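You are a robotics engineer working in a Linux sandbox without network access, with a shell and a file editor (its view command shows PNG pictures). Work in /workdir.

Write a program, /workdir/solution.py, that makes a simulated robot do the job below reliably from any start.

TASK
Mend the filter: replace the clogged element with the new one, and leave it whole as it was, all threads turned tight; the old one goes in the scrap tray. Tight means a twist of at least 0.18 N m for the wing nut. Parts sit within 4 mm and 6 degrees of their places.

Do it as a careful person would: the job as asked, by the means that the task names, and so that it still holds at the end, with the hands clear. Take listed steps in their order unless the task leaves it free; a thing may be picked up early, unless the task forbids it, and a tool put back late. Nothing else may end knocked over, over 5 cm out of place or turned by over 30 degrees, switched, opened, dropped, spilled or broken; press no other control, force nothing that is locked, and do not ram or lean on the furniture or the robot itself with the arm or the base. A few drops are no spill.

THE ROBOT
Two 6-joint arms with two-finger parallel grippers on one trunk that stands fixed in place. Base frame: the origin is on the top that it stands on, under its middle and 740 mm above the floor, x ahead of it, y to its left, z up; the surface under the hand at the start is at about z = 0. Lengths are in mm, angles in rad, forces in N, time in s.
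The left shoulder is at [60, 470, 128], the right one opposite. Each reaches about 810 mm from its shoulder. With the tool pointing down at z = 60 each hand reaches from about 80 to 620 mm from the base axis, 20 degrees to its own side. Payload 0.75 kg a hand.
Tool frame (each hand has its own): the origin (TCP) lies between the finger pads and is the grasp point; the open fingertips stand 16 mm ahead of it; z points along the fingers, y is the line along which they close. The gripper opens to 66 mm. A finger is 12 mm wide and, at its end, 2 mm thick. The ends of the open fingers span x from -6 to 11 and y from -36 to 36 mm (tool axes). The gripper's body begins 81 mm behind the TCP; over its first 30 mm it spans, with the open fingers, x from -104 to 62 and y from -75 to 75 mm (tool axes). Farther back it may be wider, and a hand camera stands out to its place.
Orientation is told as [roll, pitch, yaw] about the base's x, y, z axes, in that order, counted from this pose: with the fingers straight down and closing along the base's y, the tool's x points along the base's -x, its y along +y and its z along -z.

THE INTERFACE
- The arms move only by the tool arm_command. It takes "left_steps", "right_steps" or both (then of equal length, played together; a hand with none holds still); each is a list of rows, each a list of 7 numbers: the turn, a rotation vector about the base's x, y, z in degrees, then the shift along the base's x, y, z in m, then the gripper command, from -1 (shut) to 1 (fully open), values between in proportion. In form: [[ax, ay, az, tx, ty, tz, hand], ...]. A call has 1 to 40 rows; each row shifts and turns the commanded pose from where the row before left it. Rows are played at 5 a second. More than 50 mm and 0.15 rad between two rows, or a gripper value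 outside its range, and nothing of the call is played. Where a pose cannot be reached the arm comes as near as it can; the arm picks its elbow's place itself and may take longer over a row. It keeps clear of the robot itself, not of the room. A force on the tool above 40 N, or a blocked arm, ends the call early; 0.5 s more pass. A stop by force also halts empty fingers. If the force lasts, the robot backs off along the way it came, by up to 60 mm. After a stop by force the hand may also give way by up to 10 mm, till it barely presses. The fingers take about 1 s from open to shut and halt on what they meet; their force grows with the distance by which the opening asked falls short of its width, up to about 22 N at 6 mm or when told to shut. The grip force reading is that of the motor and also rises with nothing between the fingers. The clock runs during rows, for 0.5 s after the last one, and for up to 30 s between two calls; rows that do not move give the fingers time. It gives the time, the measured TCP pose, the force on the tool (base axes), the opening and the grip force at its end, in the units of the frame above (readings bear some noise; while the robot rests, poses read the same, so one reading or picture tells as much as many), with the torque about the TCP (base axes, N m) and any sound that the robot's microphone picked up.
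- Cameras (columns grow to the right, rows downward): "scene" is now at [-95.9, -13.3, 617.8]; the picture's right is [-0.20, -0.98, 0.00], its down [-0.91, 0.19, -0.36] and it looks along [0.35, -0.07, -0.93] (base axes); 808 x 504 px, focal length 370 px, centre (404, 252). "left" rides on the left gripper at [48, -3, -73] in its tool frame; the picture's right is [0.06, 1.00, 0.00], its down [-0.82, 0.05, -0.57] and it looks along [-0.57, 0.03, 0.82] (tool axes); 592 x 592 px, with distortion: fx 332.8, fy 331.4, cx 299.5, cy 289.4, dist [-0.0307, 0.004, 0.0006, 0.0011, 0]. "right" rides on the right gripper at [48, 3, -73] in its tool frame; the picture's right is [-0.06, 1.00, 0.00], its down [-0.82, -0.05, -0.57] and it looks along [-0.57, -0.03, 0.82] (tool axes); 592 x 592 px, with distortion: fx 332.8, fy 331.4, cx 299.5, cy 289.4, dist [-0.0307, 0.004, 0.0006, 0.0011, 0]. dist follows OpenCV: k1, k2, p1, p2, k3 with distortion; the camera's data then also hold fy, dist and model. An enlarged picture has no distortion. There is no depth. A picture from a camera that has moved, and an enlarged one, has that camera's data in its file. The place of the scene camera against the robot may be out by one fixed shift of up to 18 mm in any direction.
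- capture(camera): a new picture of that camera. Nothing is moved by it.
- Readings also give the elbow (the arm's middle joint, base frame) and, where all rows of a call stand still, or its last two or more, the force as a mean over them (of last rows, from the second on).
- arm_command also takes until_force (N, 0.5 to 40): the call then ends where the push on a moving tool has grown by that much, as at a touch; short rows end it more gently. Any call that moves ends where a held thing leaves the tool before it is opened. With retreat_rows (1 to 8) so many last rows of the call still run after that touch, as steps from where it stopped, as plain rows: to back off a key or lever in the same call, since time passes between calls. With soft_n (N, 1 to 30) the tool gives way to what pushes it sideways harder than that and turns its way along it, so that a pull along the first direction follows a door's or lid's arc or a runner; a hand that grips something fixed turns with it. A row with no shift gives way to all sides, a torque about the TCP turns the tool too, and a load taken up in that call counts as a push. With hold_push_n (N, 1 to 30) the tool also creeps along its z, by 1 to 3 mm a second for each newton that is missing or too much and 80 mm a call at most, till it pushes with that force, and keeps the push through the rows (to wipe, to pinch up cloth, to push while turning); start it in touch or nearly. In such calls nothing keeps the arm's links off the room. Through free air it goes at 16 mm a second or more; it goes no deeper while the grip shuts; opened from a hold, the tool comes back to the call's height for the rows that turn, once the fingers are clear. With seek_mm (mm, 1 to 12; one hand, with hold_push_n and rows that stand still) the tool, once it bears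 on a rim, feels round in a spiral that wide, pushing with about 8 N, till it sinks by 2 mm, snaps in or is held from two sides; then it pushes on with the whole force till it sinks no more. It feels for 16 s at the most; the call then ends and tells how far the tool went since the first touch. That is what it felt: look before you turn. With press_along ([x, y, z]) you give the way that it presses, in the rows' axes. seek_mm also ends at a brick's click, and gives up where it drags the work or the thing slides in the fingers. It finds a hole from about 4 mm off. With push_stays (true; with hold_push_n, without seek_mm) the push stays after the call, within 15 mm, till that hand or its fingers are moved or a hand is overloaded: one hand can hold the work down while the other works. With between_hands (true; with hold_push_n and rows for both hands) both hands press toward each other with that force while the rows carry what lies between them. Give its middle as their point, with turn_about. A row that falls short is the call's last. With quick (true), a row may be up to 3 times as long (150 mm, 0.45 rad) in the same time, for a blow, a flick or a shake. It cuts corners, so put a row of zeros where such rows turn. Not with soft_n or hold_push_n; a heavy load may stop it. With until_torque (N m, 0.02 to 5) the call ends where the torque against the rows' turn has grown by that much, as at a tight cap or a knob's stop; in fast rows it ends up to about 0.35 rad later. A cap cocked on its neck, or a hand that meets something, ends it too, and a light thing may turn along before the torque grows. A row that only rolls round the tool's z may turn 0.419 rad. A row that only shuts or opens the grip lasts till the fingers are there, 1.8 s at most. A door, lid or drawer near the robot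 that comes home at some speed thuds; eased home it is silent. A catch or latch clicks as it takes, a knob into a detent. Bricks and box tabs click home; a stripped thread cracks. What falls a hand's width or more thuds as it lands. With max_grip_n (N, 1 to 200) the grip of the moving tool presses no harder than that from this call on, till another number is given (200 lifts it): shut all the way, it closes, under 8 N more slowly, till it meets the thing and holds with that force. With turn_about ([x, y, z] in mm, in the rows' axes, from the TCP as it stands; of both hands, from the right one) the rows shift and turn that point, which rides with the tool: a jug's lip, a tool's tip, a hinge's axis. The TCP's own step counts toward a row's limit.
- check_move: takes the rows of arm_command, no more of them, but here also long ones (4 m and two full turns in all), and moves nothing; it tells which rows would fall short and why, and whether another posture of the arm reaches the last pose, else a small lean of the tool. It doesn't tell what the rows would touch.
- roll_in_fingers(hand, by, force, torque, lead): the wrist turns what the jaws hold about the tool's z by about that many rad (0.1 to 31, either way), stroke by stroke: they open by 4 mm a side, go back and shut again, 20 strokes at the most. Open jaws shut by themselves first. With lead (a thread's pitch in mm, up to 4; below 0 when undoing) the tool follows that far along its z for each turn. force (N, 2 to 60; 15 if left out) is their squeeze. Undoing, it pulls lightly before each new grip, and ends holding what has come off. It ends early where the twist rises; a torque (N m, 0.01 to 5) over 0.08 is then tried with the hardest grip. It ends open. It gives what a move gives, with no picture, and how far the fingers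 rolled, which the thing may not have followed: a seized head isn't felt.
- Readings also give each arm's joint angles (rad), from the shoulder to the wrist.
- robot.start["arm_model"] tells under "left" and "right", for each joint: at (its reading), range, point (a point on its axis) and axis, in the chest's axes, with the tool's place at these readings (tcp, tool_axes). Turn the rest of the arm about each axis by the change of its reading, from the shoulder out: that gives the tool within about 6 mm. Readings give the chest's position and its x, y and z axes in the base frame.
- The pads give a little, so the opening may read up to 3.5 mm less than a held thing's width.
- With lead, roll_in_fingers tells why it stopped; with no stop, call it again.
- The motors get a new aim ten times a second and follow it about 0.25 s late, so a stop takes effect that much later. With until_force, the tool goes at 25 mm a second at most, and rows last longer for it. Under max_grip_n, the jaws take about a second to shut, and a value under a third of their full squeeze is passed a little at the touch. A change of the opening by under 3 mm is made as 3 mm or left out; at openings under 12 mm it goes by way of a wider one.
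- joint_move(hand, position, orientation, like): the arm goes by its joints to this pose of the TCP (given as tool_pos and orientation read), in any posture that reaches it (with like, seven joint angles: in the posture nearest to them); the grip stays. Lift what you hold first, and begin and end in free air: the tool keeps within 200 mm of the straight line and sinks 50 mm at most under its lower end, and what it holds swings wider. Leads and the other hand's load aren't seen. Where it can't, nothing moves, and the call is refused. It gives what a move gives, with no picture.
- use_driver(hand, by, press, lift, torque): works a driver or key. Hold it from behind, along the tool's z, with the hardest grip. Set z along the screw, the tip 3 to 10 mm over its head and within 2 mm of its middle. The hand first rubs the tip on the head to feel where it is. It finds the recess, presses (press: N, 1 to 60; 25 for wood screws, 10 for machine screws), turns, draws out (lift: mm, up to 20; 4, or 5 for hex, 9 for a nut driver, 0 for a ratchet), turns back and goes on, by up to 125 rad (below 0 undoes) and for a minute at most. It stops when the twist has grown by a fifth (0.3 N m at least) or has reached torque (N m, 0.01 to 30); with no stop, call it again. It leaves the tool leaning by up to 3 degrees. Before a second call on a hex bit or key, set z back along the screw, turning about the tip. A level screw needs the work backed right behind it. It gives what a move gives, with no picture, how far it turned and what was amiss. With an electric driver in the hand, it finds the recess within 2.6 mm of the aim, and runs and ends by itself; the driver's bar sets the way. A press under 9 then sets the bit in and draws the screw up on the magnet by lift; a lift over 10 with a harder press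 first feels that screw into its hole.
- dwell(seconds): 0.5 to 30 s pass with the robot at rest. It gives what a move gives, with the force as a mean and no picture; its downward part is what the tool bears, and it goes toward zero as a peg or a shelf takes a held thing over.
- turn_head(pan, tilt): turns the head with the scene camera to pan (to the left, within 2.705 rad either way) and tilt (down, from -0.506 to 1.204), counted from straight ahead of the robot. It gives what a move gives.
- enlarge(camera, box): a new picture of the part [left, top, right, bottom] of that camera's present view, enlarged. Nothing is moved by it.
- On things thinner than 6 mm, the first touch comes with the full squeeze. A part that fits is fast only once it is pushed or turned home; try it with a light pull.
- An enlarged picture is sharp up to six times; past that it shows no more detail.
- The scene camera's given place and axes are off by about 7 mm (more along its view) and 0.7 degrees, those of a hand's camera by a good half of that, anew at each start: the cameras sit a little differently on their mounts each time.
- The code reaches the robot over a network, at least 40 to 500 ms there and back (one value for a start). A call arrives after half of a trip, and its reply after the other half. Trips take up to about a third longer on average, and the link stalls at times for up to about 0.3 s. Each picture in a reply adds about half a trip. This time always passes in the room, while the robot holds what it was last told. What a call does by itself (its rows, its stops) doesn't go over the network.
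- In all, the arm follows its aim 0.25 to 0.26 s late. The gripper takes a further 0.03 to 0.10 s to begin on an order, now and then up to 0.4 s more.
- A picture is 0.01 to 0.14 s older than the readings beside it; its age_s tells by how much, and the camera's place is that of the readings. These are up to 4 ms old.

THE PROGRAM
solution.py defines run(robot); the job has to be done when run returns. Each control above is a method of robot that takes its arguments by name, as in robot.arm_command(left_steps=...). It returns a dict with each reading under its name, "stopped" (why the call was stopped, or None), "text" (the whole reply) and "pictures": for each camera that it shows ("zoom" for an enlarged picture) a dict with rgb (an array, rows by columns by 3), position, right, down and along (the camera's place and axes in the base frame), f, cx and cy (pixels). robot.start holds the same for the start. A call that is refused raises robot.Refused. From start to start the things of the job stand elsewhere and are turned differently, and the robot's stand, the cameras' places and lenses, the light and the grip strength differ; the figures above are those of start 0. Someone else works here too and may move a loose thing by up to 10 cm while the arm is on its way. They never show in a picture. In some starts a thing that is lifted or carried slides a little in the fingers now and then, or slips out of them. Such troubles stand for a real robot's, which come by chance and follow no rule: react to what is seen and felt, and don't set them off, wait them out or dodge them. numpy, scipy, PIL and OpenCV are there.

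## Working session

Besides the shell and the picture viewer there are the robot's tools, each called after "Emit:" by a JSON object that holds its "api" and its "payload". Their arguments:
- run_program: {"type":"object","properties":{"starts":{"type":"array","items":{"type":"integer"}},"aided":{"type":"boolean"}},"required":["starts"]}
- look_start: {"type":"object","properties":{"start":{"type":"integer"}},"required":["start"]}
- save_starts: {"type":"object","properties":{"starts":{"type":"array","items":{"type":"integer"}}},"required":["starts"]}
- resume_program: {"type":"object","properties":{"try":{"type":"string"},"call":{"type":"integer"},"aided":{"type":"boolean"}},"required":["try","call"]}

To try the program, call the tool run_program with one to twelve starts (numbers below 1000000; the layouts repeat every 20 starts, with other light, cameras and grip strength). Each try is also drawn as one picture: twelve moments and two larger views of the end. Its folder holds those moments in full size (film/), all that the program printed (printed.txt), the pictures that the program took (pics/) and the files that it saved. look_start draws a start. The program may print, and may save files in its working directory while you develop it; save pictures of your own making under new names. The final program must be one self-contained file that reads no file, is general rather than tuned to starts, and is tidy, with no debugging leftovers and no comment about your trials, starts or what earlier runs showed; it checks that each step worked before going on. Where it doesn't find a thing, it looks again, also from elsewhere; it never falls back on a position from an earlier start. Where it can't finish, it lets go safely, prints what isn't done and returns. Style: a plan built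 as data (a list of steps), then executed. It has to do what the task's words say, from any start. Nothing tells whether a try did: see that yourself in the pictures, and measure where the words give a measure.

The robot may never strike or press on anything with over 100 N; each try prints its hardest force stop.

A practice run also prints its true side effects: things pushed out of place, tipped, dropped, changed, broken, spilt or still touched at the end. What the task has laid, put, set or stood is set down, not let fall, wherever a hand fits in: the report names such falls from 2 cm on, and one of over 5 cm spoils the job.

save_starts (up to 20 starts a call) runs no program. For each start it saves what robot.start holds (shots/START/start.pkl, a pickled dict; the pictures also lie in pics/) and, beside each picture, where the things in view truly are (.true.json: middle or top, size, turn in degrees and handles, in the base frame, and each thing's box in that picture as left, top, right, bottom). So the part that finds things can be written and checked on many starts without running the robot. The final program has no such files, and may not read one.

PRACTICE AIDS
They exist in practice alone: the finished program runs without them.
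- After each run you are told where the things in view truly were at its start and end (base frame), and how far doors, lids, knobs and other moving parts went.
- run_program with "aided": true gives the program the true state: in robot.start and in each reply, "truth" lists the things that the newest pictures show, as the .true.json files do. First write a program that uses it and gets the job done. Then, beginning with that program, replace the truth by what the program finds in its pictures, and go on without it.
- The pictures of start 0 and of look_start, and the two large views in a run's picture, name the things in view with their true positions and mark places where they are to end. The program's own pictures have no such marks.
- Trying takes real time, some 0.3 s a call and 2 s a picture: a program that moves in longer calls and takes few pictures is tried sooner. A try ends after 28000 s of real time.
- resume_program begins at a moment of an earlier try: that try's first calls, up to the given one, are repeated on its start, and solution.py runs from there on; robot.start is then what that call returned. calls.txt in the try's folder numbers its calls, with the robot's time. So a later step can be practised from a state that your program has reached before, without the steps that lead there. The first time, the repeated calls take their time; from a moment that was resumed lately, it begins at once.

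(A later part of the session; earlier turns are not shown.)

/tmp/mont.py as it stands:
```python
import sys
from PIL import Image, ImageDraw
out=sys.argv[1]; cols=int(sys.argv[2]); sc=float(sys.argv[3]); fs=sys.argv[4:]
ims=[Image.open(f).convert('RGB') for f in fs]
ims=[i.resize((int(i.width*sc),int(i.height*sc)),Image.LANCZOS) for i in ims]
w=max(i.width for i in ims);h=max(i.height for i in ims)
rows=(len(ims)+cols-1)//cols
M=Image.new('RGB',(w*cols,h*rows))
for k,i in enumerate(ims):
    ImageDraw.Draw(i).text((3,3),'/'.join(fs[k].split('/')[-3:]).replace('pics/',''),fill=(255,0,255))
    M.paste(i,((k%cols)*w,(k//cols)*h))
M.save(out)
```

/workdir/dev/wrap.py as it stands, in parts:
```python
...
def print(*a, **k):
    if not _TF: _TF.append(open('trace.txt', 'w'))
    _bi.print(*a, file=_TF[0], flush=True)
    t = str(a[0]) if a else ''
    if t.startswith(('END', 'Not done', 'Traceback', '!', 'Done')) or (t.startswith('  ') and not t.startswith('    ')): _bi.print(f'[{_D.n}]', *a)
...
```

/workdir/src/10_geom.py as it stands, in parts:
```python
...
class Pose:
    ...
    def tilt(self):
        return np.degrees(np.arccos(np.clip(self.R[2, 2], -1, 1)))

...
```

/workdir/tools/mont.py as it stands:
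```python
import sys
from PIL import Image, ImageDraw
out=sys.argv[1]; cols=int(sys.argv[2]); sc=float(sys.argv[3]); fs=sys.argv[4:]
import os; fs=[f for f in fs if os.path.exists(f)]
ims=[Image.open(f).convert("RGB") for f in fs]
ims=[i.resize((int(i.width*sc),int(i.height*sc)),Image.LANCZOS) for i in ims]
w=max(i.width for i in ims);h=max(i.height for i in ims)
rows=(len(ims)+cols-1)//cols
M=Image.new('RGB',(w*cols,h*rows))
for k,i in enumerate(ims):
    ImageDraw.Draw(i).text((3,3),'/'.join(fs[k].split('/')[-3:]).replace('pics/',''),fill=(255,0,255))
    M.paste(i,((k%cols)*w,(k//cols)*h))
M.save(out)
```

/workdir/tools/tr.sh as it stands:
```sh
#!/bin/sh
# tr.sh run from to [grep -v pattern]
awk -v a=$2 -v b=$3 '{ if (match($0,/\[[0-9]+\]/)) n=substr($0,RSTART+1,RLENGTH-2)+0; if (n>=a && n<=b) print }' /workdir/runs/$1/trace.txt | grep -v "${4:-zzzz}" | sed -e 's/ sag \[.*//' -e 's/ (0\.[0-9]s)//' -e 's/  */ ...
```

```bash
cd /workdir && W=215 sh tools/tr.sh 022_start13 392 475 "pin share\|search_" | head -70
```

```text
 [394] 573s ease_to True miss [0.1 0.5 1.2] r at [323.2 -93.6 98.5] yaw 44 J6 0.14 o 55.0 F [0.5 2. 5.6] M [0.05, 0.03, -0.04] load [323.1 -93.5 37.2] [-0.1 0.1] off [21.4 10.3 -2.6]
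 [395] 574s opening r at [323.2 -93.9 97.3] yaw 44 J6 0.14 o 66.0 F [-1.1 -0.4 1.4] M [-0.02, -0.04, -0.04] load [322.9 -93.8 36. ] [0.2 0.1] off [21.4 10.3 -2.6]
 [397] 576s pin share 0.96 moved [ 0.4 0.4 -2. ] at [323.7 -93.5 -2. ] tilt [-0.3 -0.1] yaw -0 
 [397] 576s sight new element share 0.82 moved [ 0.5 0.8 -0.7] at [324.6 -92.3 39.4] tilt [-1.9 -1.4] yaw 3 TRUE[397] [299.0, -100.0] z[40.0, 106.0] yaw-106.0 tilt0
put the spring back
=== STEP 7 at call 397, t=576.1
 route spring [243.9 216.8 14. ] tilt 90 yaw 116 None None
 route spring [243.9 216.8 14. ] tilt 90 yaw 116 None None
 route spring [243.9 216.8 14. ] tilt 90 yaw 116 None ('left', 0, -94)
 [398] 582s cross miss [-6.1 -1.7 5.1] r at [ 225.3 -424.1 354.5] yaw 45 J6 -0.62 o 66.0 F [-0.8 1.4 -3.8] M [0.04, -0.04, -0.04] off [21.3 10. -0.6]
 [399] 586s cross miss [-0. 0.5 -0.5] l at [240.4 224.5 97.5] yaw -94 J6 -0.63 o 66.0 F [-0.2 -0.1 2. ] M [0.09, -0.01, 0.05] off [21.3 10. -0.6]
 [400] 586s sight spring share 0.38 moved [-5.8 2.8 -4.4] at [237.9 219.7 10.9] tilt 99 yaw 115 TRUE[400] [212.0, 220.0] z[-5.0, 34.0] yaw-158.0 tilt90
 [401] 588s settle miss [ 1.3 -0.2 -0.1] l at [235.9 226.6 53.9] yaw -95 J6 -0.64 o 66.0 F [ 0.7 -0.8 2. ] M [0.05, -0.04, -0.03] off [21.3 10. 3.8]
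 [402] 588s sight spring share 0.32 moved [-2.3 -3.5 -9.6] at [235.5 216. 3.8] tilt 86 yaw 113 TRUE[402] [212.0, 220.0] z[-5.0, 34.0] yaw-158.0 tilt90
 [403] 590s opening l at [235.7 227.1 63.1] yaw -96 J6 -0.64 o 42.0 F [ 0.4 -1. 1.3] M [0.03, 0.03, 0.07] off [21.3 10. 13.4]
 [404] STOP row 6 (left hand): the force on the tool passed its limit at 40 N (the readings are from after the stop); the commanded pose is now the measured one | ['stops so far: 1, the hardest at 40 N'] [215.7, 210
 the hand met something on its way
 [405] 593s opening l at [237.2 219.5 33.1] yaw -96 J6 -0.64 o 53.5 F [ 0.2 -1.6 -0.6] M [0.05, 0.03, -0.02] off [21.3 10. 13.4]
 [408] 597s opening l at [239. 219.1 75.9] yaw -96 J6 -0.64 o 65.5 F [ 1.4 0.2 -1.8] M [-0.04, 0.0, -0.07] off [21.3 10. 13.4]
 route spring [235.5 216. 14. ] tilt 90 yaw 113 None None
 route spring [235.5 216. 14. ] tilt 90 yaw 113 None ('left', -14, 113)
 [409] 606s cross miss [0.2 0.2 0.1] l at [231.9 224.9 98.1] yaw 113 J6 2.96 o 65.5 F [ 1. -0.5 1.7] M [0.01, 0.08, -0.02] off [21.3 10. 13.4]
 [410] 606s sight spring share 0.38 moved [ 2. 10.4 6.2] at [237.5 226.4 19.3] tilt 84 yaw 114 TRUE[410] [213.0, 219.0] z[-5.0, 33.0] yaw-156.0 tilt90
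 [411] 608s settle miss [-0.2 0.4 -0.4] l at [233.5 235.4 53.6] yaw 114 J6 2.92 o 65.5 F [ 0.4 -2.2 1.6] M [0.07, 0.02, 0.05] off [21.3 10. 7.2]
 [412] 608s sight spring share 0.38 moved [-0.5 -1.2 2.8] at [237.2 225.3 16.1] tilt 85 yaw 115 TRUE[412] [213.0, 219.0] z[-5.0, 33.0] yaw-156.0 tilt90
 [416] 614s settle miss [ 6.1 -13. 14.2] l at [239.4 220.8 34.2] yaw 115 J6 2.95 o 64.6 F [-3. -4.9 33.1] M [0.72, -1.14, -0.12] off [21.3 10. 4.5]
 [417] 614s sight spring share 0.37 moved [-0.2 0.6 -1.8] at [237.3 226. 12. ] tilt 89 yaw 117 TRUE[417] [213.0, 219.0] z[-5.0, 33.0] yaw-156.0 tilt90
 [419] STOP row 1 (left hand): the force on the tool passed its limit at 40 N (the readings are from after the stop); the commanded pose is now the measured one | ['stops so far: 2, the hardest at 40 N'] [219.2, 210
 the hand met something on its way
 route spring [237.3 226. 14. ] tilt 90 yaw 117 None None
 route spring [237.3 226. 14. ] tilt 90 yaw 117 None None
 route spring [237.3 226. 14. ] tilt 90 yaw 117 None ('left', 0, -3)
 [421] 624s cross miss [ -2.9 14.4 -10.1] l at [230.8 247.5 87.9] yaw -1 J6 0.95 o 65.5 F [ 0.2 -2.1 1.8] M [-0.11, -0.02, -0.06] off [21.3 10. 6.3]
 [422] 624s sight spring share 0.39 moved [ 6.7 -6.2 -4.6] at [244.2 220. 9.6] tilt 92 yaw 119 TRUE[422] [213.0, 219.0] z[-5.0, 33.0] yaw-156.0 tilt90
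 [426] 630s settle miss [-2.2 5.8 -6.1] l at [238.1 232.7 47.9] yaw -1 J6 0.99 o 65.5 F [-1.8 3.6 0.6] M [0.02, 0.02, 0.05] off [21.3 10. 10.9]
 [427] 630s sight spring share 0.43 moved [ 5.1 0.7 -10. ] at [248.9 220.5 4.4] tilt 93 yaw 116 TRUE[427] [213.0, 219.0] z[-5.0, 33.0] yaw-156.0 tilt90
 [428] 632s opening l at [238.1 232.4 58. ] yaw -1 J6 0.98 o 37.6 F [-0.8 2.5 -0.4] M [0.01, -0.02, 0.07] off [21.3 10. 20.9]
 [429] STOP row 5 (left hand): the force on the tool passed its limit at 48 N (the readings are from after the stop); the commanded pose is now the measured one | ['stops so far: 3, the hardest at 48 N'] [217.8, 223
 the hand met something on its way
 [430] 635s opening l at [239.5 235.7 38.3] yaw -3 J6 0.94 o 47.5 F [-0.1 2.1 5.2] M [0.0, 0.08, -0.05] off [21.3 10. 20.9]
 [433] 639s opening l at [240.2 233.8 77.2] yaw -3 J6 0.94 o 65.5 F [ 0.6 -1.3 1.7] M [0.05, 0.05, 0.01] off [21.3 10. 20.9]
 route spring [248.9 220.5 14. ] tilt 90 yaw 116 None None
 route spring [248.9 220.5 14. ] tilt 90 yaw 116 None None
 route spring [248.9 220.5 14. ] tilt 90 yaw 116 None ('right', 42, 56)
 [434] 645s cross miss [ 0.7 0.8 -3. ] l at [232.1 443.2 367.9] yaw -45 J6 -0.54 o 65.5 F [-2.1 -0.7 -4.9] M [0.01, -0.06, 0.09] off [21.3 10. 20.9]
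 [435] 651s cross miss [ 0.1 0.1 -10.2] r at [206.9 171.3 72.8] yaw 56 J6 0.65 o 66.0 F [-0.6 -2.9 1.9] M [0.07, -0.05, 0.12] off [21.3 10. -0.6]
 [436] 651s sight spring share 0.35 moved [ 8.9 6.3 -9.2] at [257.4 226.6 4.5] tilt 88 yaw 113 TRUE[436] [213.0, 219.0] z[-5.0, 33.0] yaw-156.0 tilt90
 [440] 657s settle miss [ 0.4 -0.5 -6.9] r at [250.2 227.5 47.1] yaw 53 J6 0.53 o 66.0 F [ 0.3 5.1 -2.3] M [0.12, -0.06, -0.06] off [21.3 10. 8.7]
 [441] 657s sight spring share 0.31 moved [-5.1 2.6 -1.4] at [252.2 229.2 12.3] tilt 88 yaw 112 TRUE[441] [213.0, 219.0] z[-5.0, 33.0] yaw-156.0 tilt90
 [442] 659s opening r at [253.2 225.8 49.8] yaw 53 J6 0.53 o 37.9 F [-0.1 1.7 -1.7] M [-0.01, 0.0, -0.06] off [21.3 10. 10.1]
 [446] 665s settle miss [ 9.2 5.6 25. ] r at [253.9 236.2 47.2] yaw 52 J6 0.60 o 38.5 F [ 3.9 7. 17.6] M [-0.3, -0.27, 0.08] off [21.3 10. 10.1]
 [447] 665s sight spring share 0.29 moved [ 4.3 -2.1 -3.8] at [256.1 226.8 10.4] tilt 91 yaw 109 TRUE[447] [213.0, 219.0] z[-5.0, 33.0] yaw-156.0 tilt90
 [451] 672s settle miss [ 5.7 8.3 29.1] r at [254.4 237.1 51.4] yaw 49 J6 0.68 o 38.5 F [ 3.5 -9.3 24.4] M [-0.23, -0.3, 0.09] off [21.3 10. 13.9]
 [453] STOP row 2 (right hand): the held thing left the tool; the commanded pose is now the measured one | ['stops so far: 3, the hardest at 48 N'] [231.6, 231.3, 38.1] [0.7, 7.3, -0.5] [-0.11, 0.05, 0.0]
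 [453] 675s opening r at [252.9 241.3 52. ] yaw 49 J6 0.69 o 0.0 F [ 0.7 7.3 -0.5] M [-0.11, 0.05, 0.0] off [21.3 10. 13.9]
 the fingers did not shut on the spring
 [454] 676s opening r at [255.6 240.7 52.4] yaw 49 J6 0.69 o 11.8 F [0. 2.1 0.4] M [-0.07, 0.01, 0.03] off [21.3 10. 13.9]
 [457] 680s opening r at [204. 217.4 49.3] yaw 49 J6 0.82 o 65.8 F [-1.3 -4.5 2. ] M [0.06, -0.04, 0.06] off [21.3 10. 13.9]
 route spring [256.1 226.8 14. ] tilt 90 yaw 109 None None
 route spring [256.1 226.8 14. ] tilt 90 yaw 109 None None
 route spring [256.1 226.8 14. ] tilt 90 yaw 109 None ('left', 0, 109)
 [458] 687s cross miss [ 0.5 7.5 -8.8] r at [ 231.9 -414.9 355.1] yaw 46 J6 -0.59 o 66.0 F [-2.6 0.2 -4.9] M [-0.02, -0.06, -0.1] off [21.3 10. 13.9]
 [459] 693s cross miss [-1.8 1. -4.2] l at [251.8 235.4 93.8] yaw 109 J6 2.88 o 65.5 F [0.9 1. 1. ] M [-0.03, -0.03, -0.06] off [21.3 10. 20.9]
 [460] 693s sight spring share 0.02 moved [37.2 -2.6 -2.3] at [293.9 224.4 11.7] tilt 90 yaw 113 TRUE[460] [92.0, 131.0] z[-3.0, 32.0] yaw40.0 tilt90
 [460] 693s sight spring share 0.04 moved [-24.2 19.2 8.1] at [229.4 253.6 8.1] tilt [-0.3 0.1] yaw -2 TRUE[460] [92.0, 131.0] z[-3.0, 32.0] yaw40.0 tilt90
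 [460] 693s sight spring share 0.07 moved [32.2 -4.2 -1.6] at [280. 235.8 12.5] tilt 90 yaw -45 TRUE[460] [92.0, 131.0] z[-3.0, 32.0] yaw40.0 tilt90
 the spring is not where it was
 [461] 700s cross miss [-1. 0.3 0. ] l at [230.4 442.7 370.9] yaw -45 J6 -0.54 o 65.5 F [-2.7 -1.2 -4.4] M [0.03, -0.04, 0.13] off [21.3 10. 20.9]
 route spring [113.9 139.2 14. ] tilt 90 yaw -51 None ('left', -44, 129)
 [467] 710s cross miss [-2.2 -0.8 -2.6] l at [113.9 135.7 95.4] yaw 129 J6 -1.27 o 65.5 F [-1.1 -0.7 2.8] M [0.01, 0.0, 0.04] off [21.3 10. 20.9]
```

```bash
cd /workdir && W=215 sh tools/tr.sh 022_start19 455 500 "pin share\|search_" | head -50
```

```text
 [455] 594s pin share 0.90 moved [-0.1 -0.6 -1.2] at [216.2 -8.2 -1.2] tilt [ 0.1 -0.2] yaw -1 
 [455] 594s sight new element share 0.80 moved [-0.2 1.7 -0.3] at [216.7 -5. 39.7] tilt [-0.8 -1.9] yaw 1 TRUE[455] [199.0, 1.0] z[40.0, 106.0] yaw-59.0 tilt0
put the spring back
=== STEP 7 at call 455, t=593.8
 route spring [149.2 8.8 0. ] tilt 0 yaw 2 [216.4 -7.9 106. ] ('left', 7, 0)
 [456] 601s cross miss [-5.4 -2.3 3.9] r at [ 227.9 -449.3 352.8] yaw 45 J6 -0.50 o 66.0 F [-0.4 2.3 -3.4] M [-0.01, -0.03, -0.05] off [ 23.4 -14.6 -1.1]
 [457] 608s cross miss [-1.2 1. -4.1] l at [138.6 9.7 66.9] yaw 0 J6 1.58 o 65.6 F [ 1.2 -0.4 1.8] M [0.06, 0.06, -0.02] off [26.4 4.6 -2. ]
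 [458] 608s sight spring share 0.92 moved [-2.2 -2.9 4. ] at [148.8 5.9 4.2] tilt [-12.7 -0.4] yaw -1 TRUE[458] [135.0, 15.0] z[-1.0, 24.0] yaw-76.0 tilt165
 [459] 609s settle miss [-1.3 -0.5 -0.4] l at [143.5 5.2 41.6] yaw 0 J6 1.59 o 65.6 F [-0.1 -0.6 3.8] M [-0.05, -0.12, 0.07] off [26.4 4.6 -5.7]
 [460] 609s sight spring share 0.89 moved [ 2.5 -0.3 0.1] at [149.1 5.5 0.3] tilt [-13. -0.2] yaw -0 TRUE[460] [135.0, 15.0] z[-1.0, 24.0] yaw-76.0 tilt165
 [464] 615s settle miss [ 1.3 -6.3 20.5] l at [146.2 -0.9 39.8] yaw 0 J6 1.61 o 65.6 F [-5.6 6.5 31.5] M [-1.14, -2.69, 0.87] off [26.4 4.6 -5.6]
 [465] 615s sight spring share 0.89 moved [ 1.4 -0.2 0.7] at [148.1 5.3 0.9] tilt [-12.7 -0.3] yaw -2 TRUE[465] [135.0, 15.0] z[-1.0, 24.0] yaw-76.0 tilt165
 [469] 621s settle miss [ 2.2 -4.9 20. ] l at [146.2 0.2 39.4] yaw -0 J6 1.60 o 65.6 F [-6.5 14. 36.9] M [-1.68, -3.16, 0.74] off [26.4 4.6 -6. ]
 [470] STOP row 1 (left hand): the force on the tool passed its limit at 40 N (the readings are from after the stop); the commanded pose is now the measured one | ['stops so far: 1, the hardest at 40 N'] [120.3, -4.
 [470] 622s opening l at [146.7 0.3 39.6] yaw -0 J6 1.60 o 47.2 F [-0.8 -1.3 2.5] M [-0.23, -0.32, 0.14] off [26.4 4.6 -6. ]
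 the fingers did not shut on the spring
 [471] 622s opening l at [146.6 0.1 39.7] yaw -0 J6 1.60 o 59.6 F [ 0.5 -1.8 0.6] M [0.05, -0.14, 0.06] off [26.4 4.6 -6. ]
 [474] 626s opening l at [138.9 9.4 57.3] yaw -1 J6 1.55 o 66.0 F [ 0. -0.9 2.5] M [0.0, 0.0, 0.01] off [26.4 4.6 -6. ]
 route spring [144. 5.2 0. ] tilt 0 yaw -2 [216.4 -7.9 106. ] ('left', 7, 0)
 [475] 632s cross miss [ -0.2 10. -22.1] l at [134.3 15.1 48.9] yaw -0 J6 1.56 o 66.0 F [-0.1 -1. 2.7] M [0.1, 0.05, -0.01] off [26.4 4.6 -6. ]
 [476] 632s sight spring share 0.89 moved [ 3.5 0.6 -1.3] at [149.3 5.9 -1.1] tilt [-13.1 -0.5] yaw -1 TRUE[476] [135.0, 15.0] z[-1.0, 24.0] yaw-76.0 tilt165
 [478] 634s settle miss [-1.1 -0.4 0.8] l at [144. 5.3 42.8] yaw -0 J6 1.58 o 66.0 F [-3.7 9.7 15.1] M [-0.82, -1.54, 0.41] off [26.4 4.6 -4.4]
 [479] 634s sight spring share 0.93 moved [ 2.3 -0.2 1.1] at [149.2 5.6 1.3] tilt [-13. -0.3] yaw -2 TRUE[479] [135.0, 15.0] z[-1.0, 24.0] yaw-76.0 tilt165
 [481] STOP row 4 (left hand): the force on the tool passed its limit at 42 N (the readings are from after the stop); the commanded pose is now the measured one | ['stops so far: 2, the hardest at 42 N'] [121.0, -5.
 the hand met something on its way
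 route spring [145. 5.5 0. ] tilt 0 yaw -2 [216.4 -7.9 106. ] ('right', 7, 0)
 [483] 646s cross miss [ 4.4 -10.5 1. ] l at [240.7 426.5 345.8] yaw -47 J6 -0.55 o 66.0 F [ 0.6 -1.9 3.2] M [0.09, 0.02, 0.1] off [26.4 4.6 -5.2]
 [484] 652s cross miss [-2. -4.3 -0.8] r at [133.5 1.2 70.2] yaw -0 J6 1.61 o 66.0 F [-0.7 1. 2.3] M [-0.08, 0.0, 0.02] off [ 23.4 -14.6 -1.1]
 [485] 652s sight spring share 0.59 moved [2. 0.9 4.8] at [147.5 6.3 4.8] tilt [-3.9 0.6] yaw 0 TRUE[485] [135.0, 15.0] z[-1.0, 24.0] yaw-76.0 tilt165
 [485] 652s sight spring share 0.59 moved [2. 0.9 4.8] at [147.5 6.2 4.8] tilt [-4. 0.8] yaw 2 TRUE[485] [135.0, 15.0] z[-1.0, 24.0] yaw-76.0 tilt165
 [485] 652s sight spring share 0.27 moved [ 3.7 -1. -1. ] at [156.5 2.6 13.1] tilt 91 yaw 166 TRUE[485] [135.0, 15.0] z[-1.0, 24.0] yaw-76.0 tilt165
 [487] 655s settle miss [ 0. -1.8 -1.7] r at [146.2 4.7 40.3] yaw 0 J6 1.59 o 66.0 F [-1.2 -7.1 2.6] M [0.13, -0.25, -0.07] off [ 23.4 -14.6 -5.9]
 [488] 655s sight spring share 0.58 moved [ 1.7 0.2 -0.6] at [148.6 6.4 -0.6] tilt [-4.4 1.9] yaw -3 TRUE[488] [135.0, 15.0] z[-1.0, 24.0] yaw-76.0 tilt165
 [492] 661s settle miss [ 3.8 4. 19.7] r at [150.9 11. 39.1] yaw 1 J6 1.60 o 66.0 F [ -4. -13.2 29. ] M [0.3, -2.4, -0.54] off [ 23.4 -14.6 -5.2]
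 [493] 661s sight spring share 0.58 moved [ 1.1 0.1 -0.2] at [148.8 6.9 -0.2] tilt [-4.1 1.5] yaw -4 TRUE[493] [135.0, 15.0] z[-1.0, 24.0] yaw-76.0 tilt165
 [497] 667s settle miss [ 3.6 5.4 20.1] r at [151.1 12.8 39.4] yaw 0 J6 1.60 o 66.0 F [-1.8 -5.5 37. ] M [0.39, -2.68, -0.94] off [ 23.4 -14.6 -5. ]
 [498] 668s opening r at [151.1 12.7 39.4] yaw 0 J6 1.60 o 0.0 F [-1.5 -6.8 34.7] M [0.12, -2.71, -0.73] off [ 23.4 -14.6 -5. ]
 the fingers did not shut on the spring
 [499] 670s opening r at [151.1 12.7 39.4] yaw 0 J6 1.60 o 12.0 F [-2.1 -6.3 34.1] M [0.15, -2.66, -0.73] off [ 23.4 -14.6 -5. ]
```

```bash
cd /workdir && cat > /tmp/zo.py <<'E'
import re,glob,sys,numpy as np,collections
D=collections.defaultdict(list)
for f in sorted(glob.glob('/workdir/runs/0[12][0-9]_start*/trace.txt')):
    run=f.split('/')[-2]
    if run[:3]<'017': continue
    pinned={}; last=None; what=None
    for l in open(f):
        if ' pin share' in l: last='pin'
        m=re.search(r'sight (.*?) share ([\d.]+) moved.*TRUE\[\d+\] \[(.*?)\] z\[(-?[\d.]+), ([\d.]+)\] yaw\S+ tilt(\d+)',l)
        if m and float(m.group(4))<20:
            last='table'; what=(m.group(1), 'fallen' if 30<int(m.group(6))<150 else 'up')
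        m=re.search(r'settle miss .*?\] ([lr]) at \[(.*?)\].* off \[(.*?)\]',l)
        if m:
            z=float(m.group(3).split()[2]); h=m.group(1)
            if last=='pin': pinned[h]=z
            elif last=='table' and h in pinned:
                hz=float(m.group(2).split()[2])
                D[what].append(z-pinned[h])
            last=None
for k in sorted(D):
    e=np.array(D[k]); print(k,len(e),np.percentile(e,[0,2,10,50,90,98,100]).round(1))
E
python3 /tmp/zo.py; cat > /tmp/td.py <<'E'
import re,glob,numpy as np,collections
E_=[]
for f in sorted(glob.glob('/workdir/runs/0[12][0-9]_start*/trace.txt')):
    run=f.split('/')[-2]
    if not '017'<=run[:3]<='019': continue
    for l in open(f):
        m=re.search(r'touch_down True.*load \[(.*?)\] \[(.*?)\]',l)
        if m and max(abs(float(x)) for x in m.group(2).split())<10: E_.append(float(m.group(1).split()[2]))
print(len(E_),np.percentile(E_,[0,2,10,50,90,98,100]).round(1))
E
python3 /tmp/td.py
```

```text
45 [ -3.2  -2.8  -2.1  -0.4   3.8  22.  148.1]
```

```bash
cd /workdir && W=215 sh tools/tr.sh 022_start6 300 395 "pin share\|search_\|see_load" | head -50; W=215 sh tools/tr.sh 022_start6 610 645 "pin share\|search_\|see_load" | head -30
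```

```text
 [304] 400s cross miss [-0.1 -0. -1.8] l at [221.1 96.7 288.2] yaw 82 J6 2.64 o 65.5 F [ 3.2 -6.3 2.6] M [0.05, -0.03, -0.05] off [-2.3 -0.9 1.1]
 [309] 410s cross miss [ 0.3 -2.6 -3.7] l at [221.5 94.1 286.3] yaw -141 J6 -1.25 o 65.5 F [-1.4 3.5 -1.4] M [-0.03, -0.04, 0.08] off [-2.3 -0.9 1.1]
 [316] 416s cross miss [-0.1 1.5 1. ] l at [221.1 98.2 291. ] yaw 144 J6 -2.56 o 65.5 F [ 0.6 -3.9 1.5] M [-0.06, -0.09, 0.09] off [-2.3 -0.9 1.1]
 [320] 425s cross miss [-4.6 0.9 1.8] l at [203.1 432.3 352.9] yaw -45 J6 -0.48 o 65.5 F [ 0.5 -0.5 -3.5] M [0.01, -0.06, -0.07] off [-2.3 -0.9 1.1]
 [321] 431s cross miss [-2.4 -0.3 -1.4] r at [200.4 -75.4 288.6] yaw 71 J6 -0.01 o 65.9 F [-2.6 -6.5 -4.2] M [-0.11, 0.02, -0.06] off [-2.3 -0.9 1.1]
 [325] 435s cross miss [2. 1. 0.3] r at [204.8 -74.1 290.3] yaw 144 J6 -1.30 o 65.9 F [-1.6 -0.7 -0.3] M [-0.04, 0.05, -0.08] off [-2.3 -0.9 1.1]
 [334] 442s cross miss [-1.1 -0.2 3.2] r at [201.7 -75.3 293.2] yaw -141 J6 -2.60 o 65.9 F [2.4 8.3 4.3] M [-0.07, 0.0, -0.11] off [-2.3 -0.9 1.1]
 [338] 451s cross miss [ 1.2 0.1 -4.1] r at [204. -75. 285.9] yaw -4 J6 1.29 o 65.9 F [-0.1 -2.5 -0.8] M [-0.05, 0.06, 0.07] off [-2.3 -0.9 1.1]
 [342] 455s cross miss [0.2 1.5 3.7] r at [203. -73.6 293.7] yaw -79 J6 2.59 o 65.9 F [2.4 4.9 1.8] M [-0.03, 0.05, 0.07] off [-2.3 -0.9 1.1]
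 route clogged element [207.2 349.1 31.5] tilt 90 yaw -89 None ('left', 0, -89)
 route clogged element [207.2 349.1 31.5] tilt 90 yaw -89 None ('left', -44, -89)
 [347] 462s cross miss [-5. -2.3 3.5] r at [ 202.7 -435.7 354.6] yaw 45 J6 -0.54 o 65.9 F [-0.3 1.6 -3.1] M [-0.05, -0.02, -0.08] off [-2.3 -0.9 1.1]
 [348] 466s cross miss [ 0.5 -3.4 -2.1] l at [208.1 312.7 111.9] yaw -89 J6 -0.34 o 65.5 F [-2.2 4.4 -0.1] M [-0.01, 0.0, 0.09] off [-2.3 -0.9 1.1]
 [349] 466s sight clogged element share 0.58 moved [ 3. -0.2 -5.1] at [211.3 349. 26.8] tilt 91 yaw -91 TRUE[349] [212.0, 323.0] z[4.0, 60.0] yaw0.0 tilt90
 [349] 466s sight clogged element share 0.13 moved [ 9. 8.9 -6.2] at [216.4 324.9 -2.2] tilt [0.2 0.2] yaw -5 TRUE[349] [212.0, 323.0] z[4.0, 60.0] yaw0.0 tilt90
 [349] 466s sight clogged element share 0.57 moved [ 3. -0.4 -4.7] at [211.4 348.8 26.9] tilt 90 yaw -92 TRUE[349] [212.0, 323.0] z[4.0, 60.0] yaw0.0 tilt90
 [351] 469s settle miss [1.5 0.1 1.8] l at [212.1 316. 86.8] yaw -91 J6 -0.33 o 65.5 F [ 2.8 -4.3 -1.2] M [0.11, 0.05, -0.07] off [-2.3 -0.9 6.1]
 [352] 469s sight clogged element share 0.55 moved [-1.3 -0.3 0.7] at [210.2 348.7 32.2] tilt 90 yaw -92 TRUE[352] [212.0, 323.0] z[4.0, 60.0] yaw0.0 tilt90
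 [354] STOP row 3 (left hand): the force on the tool passed its limit at 42 N (the readings are from after the stop); the commanded pose is now the measured one | ['stops so far: 1, the hardest at 42 N'] [211.6, 317
 the hand met something on its way
 [356] 477s cross miss [-3.2 0.5 3.6] l at [204.5 431.9 359. ] yaw -44 J6 -0.47 o 65.5 F [ 1.1 -1.3 3.1] M [-0.03, 0.04, 0.05] off [-2.3 -0.9 5.4]
 route clogged element [210.2 348.7 31.5] tilt 90 yaw -92 None ('left', 0, 88)
 route clogged element [210.2 348.7 31.5] tilt 90 yaw -92 None ('left', -44, -92)
 [360] 483s cross miss [ 0. 4.4 -4.1] l at [209.3 320. 109.9] yaw -91 J6 -0.36 o 65.5 F [ 1.5 -0.5 1.6] M [0.05, 0.03, 0.08] off [-2.3 -0.9 5.4]
 [361] 483s sight clogged element share 0.55 moved [ 0.8 0.3 -0.5] at [211. 348.9 31.3] tilt 90 yaw -92 TRUE[361] [212.0, 324.0] z[4.0, 60.0] yaw0.0 tilt90
 [361] 483s sight clogged element share 0.12 moved [ 7.8 -3.8 2.2] at [217. 311.9 6.2] tilt [0.1 0.1] yaw -6 TRUE[361] [212.0, 324.0] z[4.0, 60.0] yaw0.0 tilt90
 [361] 483s sight clogged element share 0.55 moved [ 0.8 0.2 -0.5] at [211. 348.9 31.2] tilt 90 yaw -92 TRUE[361] [212.0, 324.0] z[4.0, 60.0] yaw0.0 tilt90
 [363] 486s settle miss [0.6 0.6 1.1] l at [210.7 316.5 86.1] yaw -92 J6 -0.33 o 65.5 F [ 0.9 0.2 -3.5] M [-0.08, -0.01, -0.05] off [-2.3 -0.9 5.9]
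 [364] 486s sight clogged element share 0.53 moved [-0.5 -0.1 0.4] at [210.5 348.8 32. ] tilt 90 yaw -92 TRUE[364] [212.0, 324.0] z[4.0, 60.0] yaw0.0 tilt90
 [368] 492s settle miss [-1. -0.8 -0.8] l at [208.6 315. 30.7] yaw -91 J6 -0.26 o 65.5 F [-0.9 0. -2.7] M [-0.01, -0.05, 0.07] off [-2.3 -0.9 5.5]
 [369] 492s sight clogged element share 0.81 moved [-1.9 0.8 -0.2] at [208.6 349.7 31.6] tilt 90 yaw -92 TRUE[369] [212.0, 324.0] z[4.0, 59.0] yaw0.0 tilt90
 [370] 493s settle miss [-0.4 0.4 -0.2] l at [207.2 317. 31.3] yaw -92 J6 -0.27 o 65.5 F [ 3. -4.8 -3. ] M [0.07, 0.01, 0.09] off [-2.3 -0.9 5.7]
 [371] 499s opening l at [207.2 317.2 31.4] yaw -92 J6 -0.27 o 58.5 F [ 1.1 -3.6 -1.6] M [0.15, 0.0, 0.07] off [-2.3 -0.9 5.7]
 landing {'onward': True} (array([ 80., 240., 0.]), np.float64(45.999999999999986), -15)
 [374] 507s cross miss [ 1. 3.4 -4.3] l at [ 81.1 243.3 108.3] yaw -15 J6 2.30 o 58.4 F [ 0.6 -0.9 -0.2] M [0.02, 0.07, 0.06] load [ 80.5 243.8 75.8] [ 0.8 -0.7] off [-2.3 -0.9 5.7]
 landing {'onward': True} (array([-20., 140., 0.]), np.float64(45.999999999999986), -135)
 [376] 515s cross miss [-0.9 4.3 -8.8] l at [-22.2 145.7 103.8] yaw -136 J6 -1.77 o 58.4 F [0.3 0.2 0.1] M [0.19, 0.06, -0.05] load [-20.5 145.1 71.3] [-0.7 -1.4] off [-2.3 -0.9 5.7]
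 landing {'onward': True} (array([ 0., 220., 0.]), np.float64(45.999999999999986), -165)
 [378] 519s cross miss [ 2.3 1.4 -1.8] l at [ 1.9 223.3 110.8] yaw -165 J6 -2.14 o 58.4 F [ 0.1 -0.8 -0.9] M [0.25, -0.05, 0.0] load [ 2.7 222. 78.3] [-0.7 -1. ] off [-2.3 -0.9 5.7]
 landing {'onward': True} (array([-80., 200., 0.]), np.float64(45.999999999999986), -150)
 [380] 524s cross miss [-1.7 2.9 -2. ] l at [-82.6 204.6 110.6] yaw -150 J6 -1.76 o 58.4 F [ 0.5 -0.2 -0.7] M [0.21, -0.02, -0.02] load [-81.4 203.4 78.1] [-0.5 -0.9] off [-2.3 -0.9 5.7]
 there is no free place for the clogged element
 landing {'onward': True} (array([420., 380., 0.]), np.float64(45.999999999999986), -75)
 [382] 530s cross miss [-2.5 1. -3.5] l at [415.6 380.5 109.1] yaw -75 J6 -2.01 o 58.4 F [ 0.6 -0.1 -0.9] M [0.02, 0.25, -0.01] load [417.2 381.2 76.6] [ 0.6 -0.4] off [-2.3 -0.9 5.7]
 landing {'onward': True} (array([-60., 280., 0.]), np.float64(45.999999999999986), -60)
 [384] 538s cross miss [-1.2 3.3 -1.1] l at [-62.9 282.3 111.5] yaw -59 J6 2.25 o 58.4 F [-0.2 -0.3 0.1] M [0.03, 0.05, 0.01] load [-61.6 283.9 79. ] [ 0.7 -1.1] off [-2.3 -0.9 5.7]
 landing {'onward': True} (array([480., 440., 0.]), np.float64(45.999999999999986), 15)
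 [386] 544s cross miss [-5.4 3.1 -4.6] l at [475.1 441.1 108. ] yaw 16 J6 1.61 o 58.4 F [-1.4 0.2 -0.2] M [-0.09, 0.06, 0.02] load [474.1 442.8 75.5] [0.9 0.5] off [-2.3 -0.9 5.7]
 landing {'onward': True} (array([500., 360., 0.]), np.float64(45.999999999999986), -45)
 [388] 549s cross miss [-1.2 1.5 -4.5] l at [497.5 359.9 108.4] yaw -45 J6 -1.60 o 58.4 F [ 0.7 0.4 -0.7] M [-0.08, 0.19, -0.07] load [498.5 361.4 75.9] [0.6 0.2] off [-2.3 -0.9 5.7]
 [610] 836s sight spring share 0.37 moved [ 3.4 -4.6 -6.1] at [-43.9 374.5 8. ] tilt 91 yaw -123 TRUE[610] [-41.0, 377.0] z[-5.0, 33.0] yaw148.0 tilt90
 [611] 838s settle miss [-0.9 -1. -0.2] l at [-51.5 362.9 53.8] yaw -123 J6 0.11 o 65.9 F [-0.9 -0.2 2.6] M [0.06, -0.03, -0.04] off [-2.3 -0.9 11.8]
 [612] 838s sight spring share 0.36 moved [-0.9 3.7 -3.8] at [-44.8 378.2 11. ] tilt 96 yaw -122 TRUE[612] [-41.0, 377.0] z[-5.0, 33.0] yaw148.0 tilt90
 [616] 842s settle miss [-0.9 -1.5 5.5] l at [-52.3 366.1 24.2] yaw -122 J6 0.09 o 65.7 F [ -7.8 -14. 34.2] M [-0.21, -1.12, -0.43] off [-2.3 -0.9 15.6]
 [617] 842s sight spring share 0.39 moved [ 0.2 4.6 -1.8] at [-44.8 383. 12.5] tilt 92 yaw -120 TRUE[617] [-41.0, 377.0] z[-5.0, 33.0] yaw148.0 tilt90
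 [618] STOP row 2 (left hand): the force on the tool passed its limit at 54 N (the readings are from after the stop); the commanded pose is now the measured one | ['stops so far: 2, the hardest at 54 N'] [-50.2, 366
 the hand met something on its way
 route spring [-44.8 383. 14. ] tilt 90 yaw -120 None ('left', -44, -120)
 [619] STOP None | ['stops so far: 2, the hardest at 54 N'] [-48.8, 373.7, 86.8] [-4.3, -2.9, -0.6] [0.03, -0.1, -0.05]
 [620] 848s cross miss [-0.5 1.6 19. ] l at [-51.6 373.7 102. ] yaw -120 J6 0.14 o 64.0 F [-0.3 -2.7 5.2] M [0.14, -0.01, -0.03] off [-2.3 -0.9 17.4]
 [621] 848s sight spring share 0.49 moved [ 0.6 -7.6 3.2] at [-44. 375.3 17.5] tilt 92 yaw -122 TRUE[621] [-41.0, 377.0] z[-5.0, 33.0] yaw148.0 tilt90
 [622] STOP None | ['stops so far: 2, the hardest at 54 N'] [-48.8, 374.9, 77.3] [-2.7, -3.4, 7.7] [0.1, -0.06, -0.02]
 the hand met something on its way
 [623] 850s opening l at [-50.7 373.9 89.9] yaw -121 J6 0.12 o 63.8 F [-2.4 -3.4 5.9] M [0.11, -0.13, -0.02] off [-2.3 -0.9 14.2]
 route spring [-44. 375.3 14. ] tilt 90 yaw -122 None ('left', -44, -122)
 [626] 856s cross miss [ 0.3 2.3 -7.7] l at [-50.3 366.9 75.3] yaw -122 J6 0.11 o 65.9 F [-0.4 -1. 2. ] M [0.07, -0.06, 0.12] off [-2.3 -0.9 14.2]
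 [627] 856s sight spring share 0.44 moved [-0. 1.6 -1.1] at [-44.1 376.9 13.6] tilt 95 yaw -122 TRUE[627] [-41.0, 377.0] z[-5.0, 33.0] yaw148.0 tilt90
 [629] 859s settle miss [-1. -0.3 -2.1] l at [-51.6 365.9 51.9] yaw -122 J6 0.11 o 65.9 F [ 0.1 0.8 -3. ] M [-0.08, 0.02, 0.03] off [-2.3 -0.9 15.3]
 [630] 859s sight spring share 0.38 moved [-0.5 0.7 1.9] at [-44.6 377.6 16.6] tilt 95 yaw -122 TRUE[630] [-41.0, 377.0] z[-5.0, 33.0] yaw148.0 tilt90
 [634] 863s settle miss [1.2 2.2 2.9] l at [-50. 369.2 21.6] yaw -122 J6 0.10 o 65.5 F [ 0.4 3.6 31.3] M [-0.45, -0.98, -0.09] off [-2.3 -0.9 13.4]
 [635] 863s sight spring share 0.39 moved [ 0.5 7.2 -11.2] at [-44.8 385.2 2.5] tilt 88 yaw -116 TRUE[635] [-41.0, 377.0] z[-5.0, 33.0] yaw148.0 tilt90
 [636] STOP row 3 (left hand): the force on the tool passed its limit at 63 N (the readings are from after the stop); the commanded pose is now the measured one | ['stops so far: 3, the hardest at 63 N'] [-48.0, 369
 the hand met something on its way
 route spring [-44.8 385.2 14. ] tilt 90 yaw -116 None None
 route spring [-44.8 385.2 14. ] tilt 90 yaw -116 None None
 route spring [-44.8 385.2 14. ] tilt 90 yaw -116 None None
 the spring is out of reach
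 [637] STOP None | ['stops so far: 3, the hardest at 63 N'] [-35.8, 362.4, 82.5] [-7.6, -7.2, 0.5] [0.08, -0.06, -0.01]
 the hand met something on its way
 [638] STOP None | ['stops so far: 3, the hardest at 63 N'] [-32.8, 360.3, 89.1] [-5.9, -6.3, -4.2] [-0.2, 0.12, -0.07]
```

```bash
cd /workdir && grep -m3 "settle miss" runs/022_start6/trace.txt | cut -c1-260; ls runs/022_start6/dbg | grep -E "^06(10|12|17|21|27)"; python3 tools/mont.py /tmp/m.png 3 0.7 runs/022_start6/dbg/0610_*sight* runs/022_start6/dbg/0612_*sight* runs/022_start6/dbg/0617_*sight* runs/022_start13/dbg/0400_*sight* runs/022_start13/dbg/0402_*sight* runs/022_start13/dbg/0427_*sight*
```

```text
    [17] 14s settle miss [0.3 0.6 0.3] l at [245.2  42.2 191.7] yaw -90 J6 -0.34 o 65.9 F [ 4.2 -8.1  2.1] M [0.02, 0.05, -0.04]  off [-2.2 -0.5 -0.7] sag [ -1 -15 -15   1   1  -1]
    [20] 17s settle miss [-0.3 -0.3 -0. ] l at [244.6  41.3 161.5] yaw -90 J6 -0.35 o 65.9 F [ 1.1 -0.7 -3.1] M [0.06, -0.02, -0.02]  off [-2.2 -1.  -0.7] sag [ -1 -17 -14  -1   2   2]
    [21] 17s settle miss [-0.5 -0.2  0.2] l at [244.5  41.5 162.4] yaw -90 J6 -0.35 o 65.9 F [ 1.1 -0.7 -3.1] M [0.06, -0.02, -0.02]  off [-2.3 -0.8  0.2] sag [ -1 -17 -14  -1   2   2]
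0610_362_sight.jpg
0612_363_sight.jpg
0617_364_sight.jpg
0621_365_sight.jpg
0627_366_sight.jpg
```

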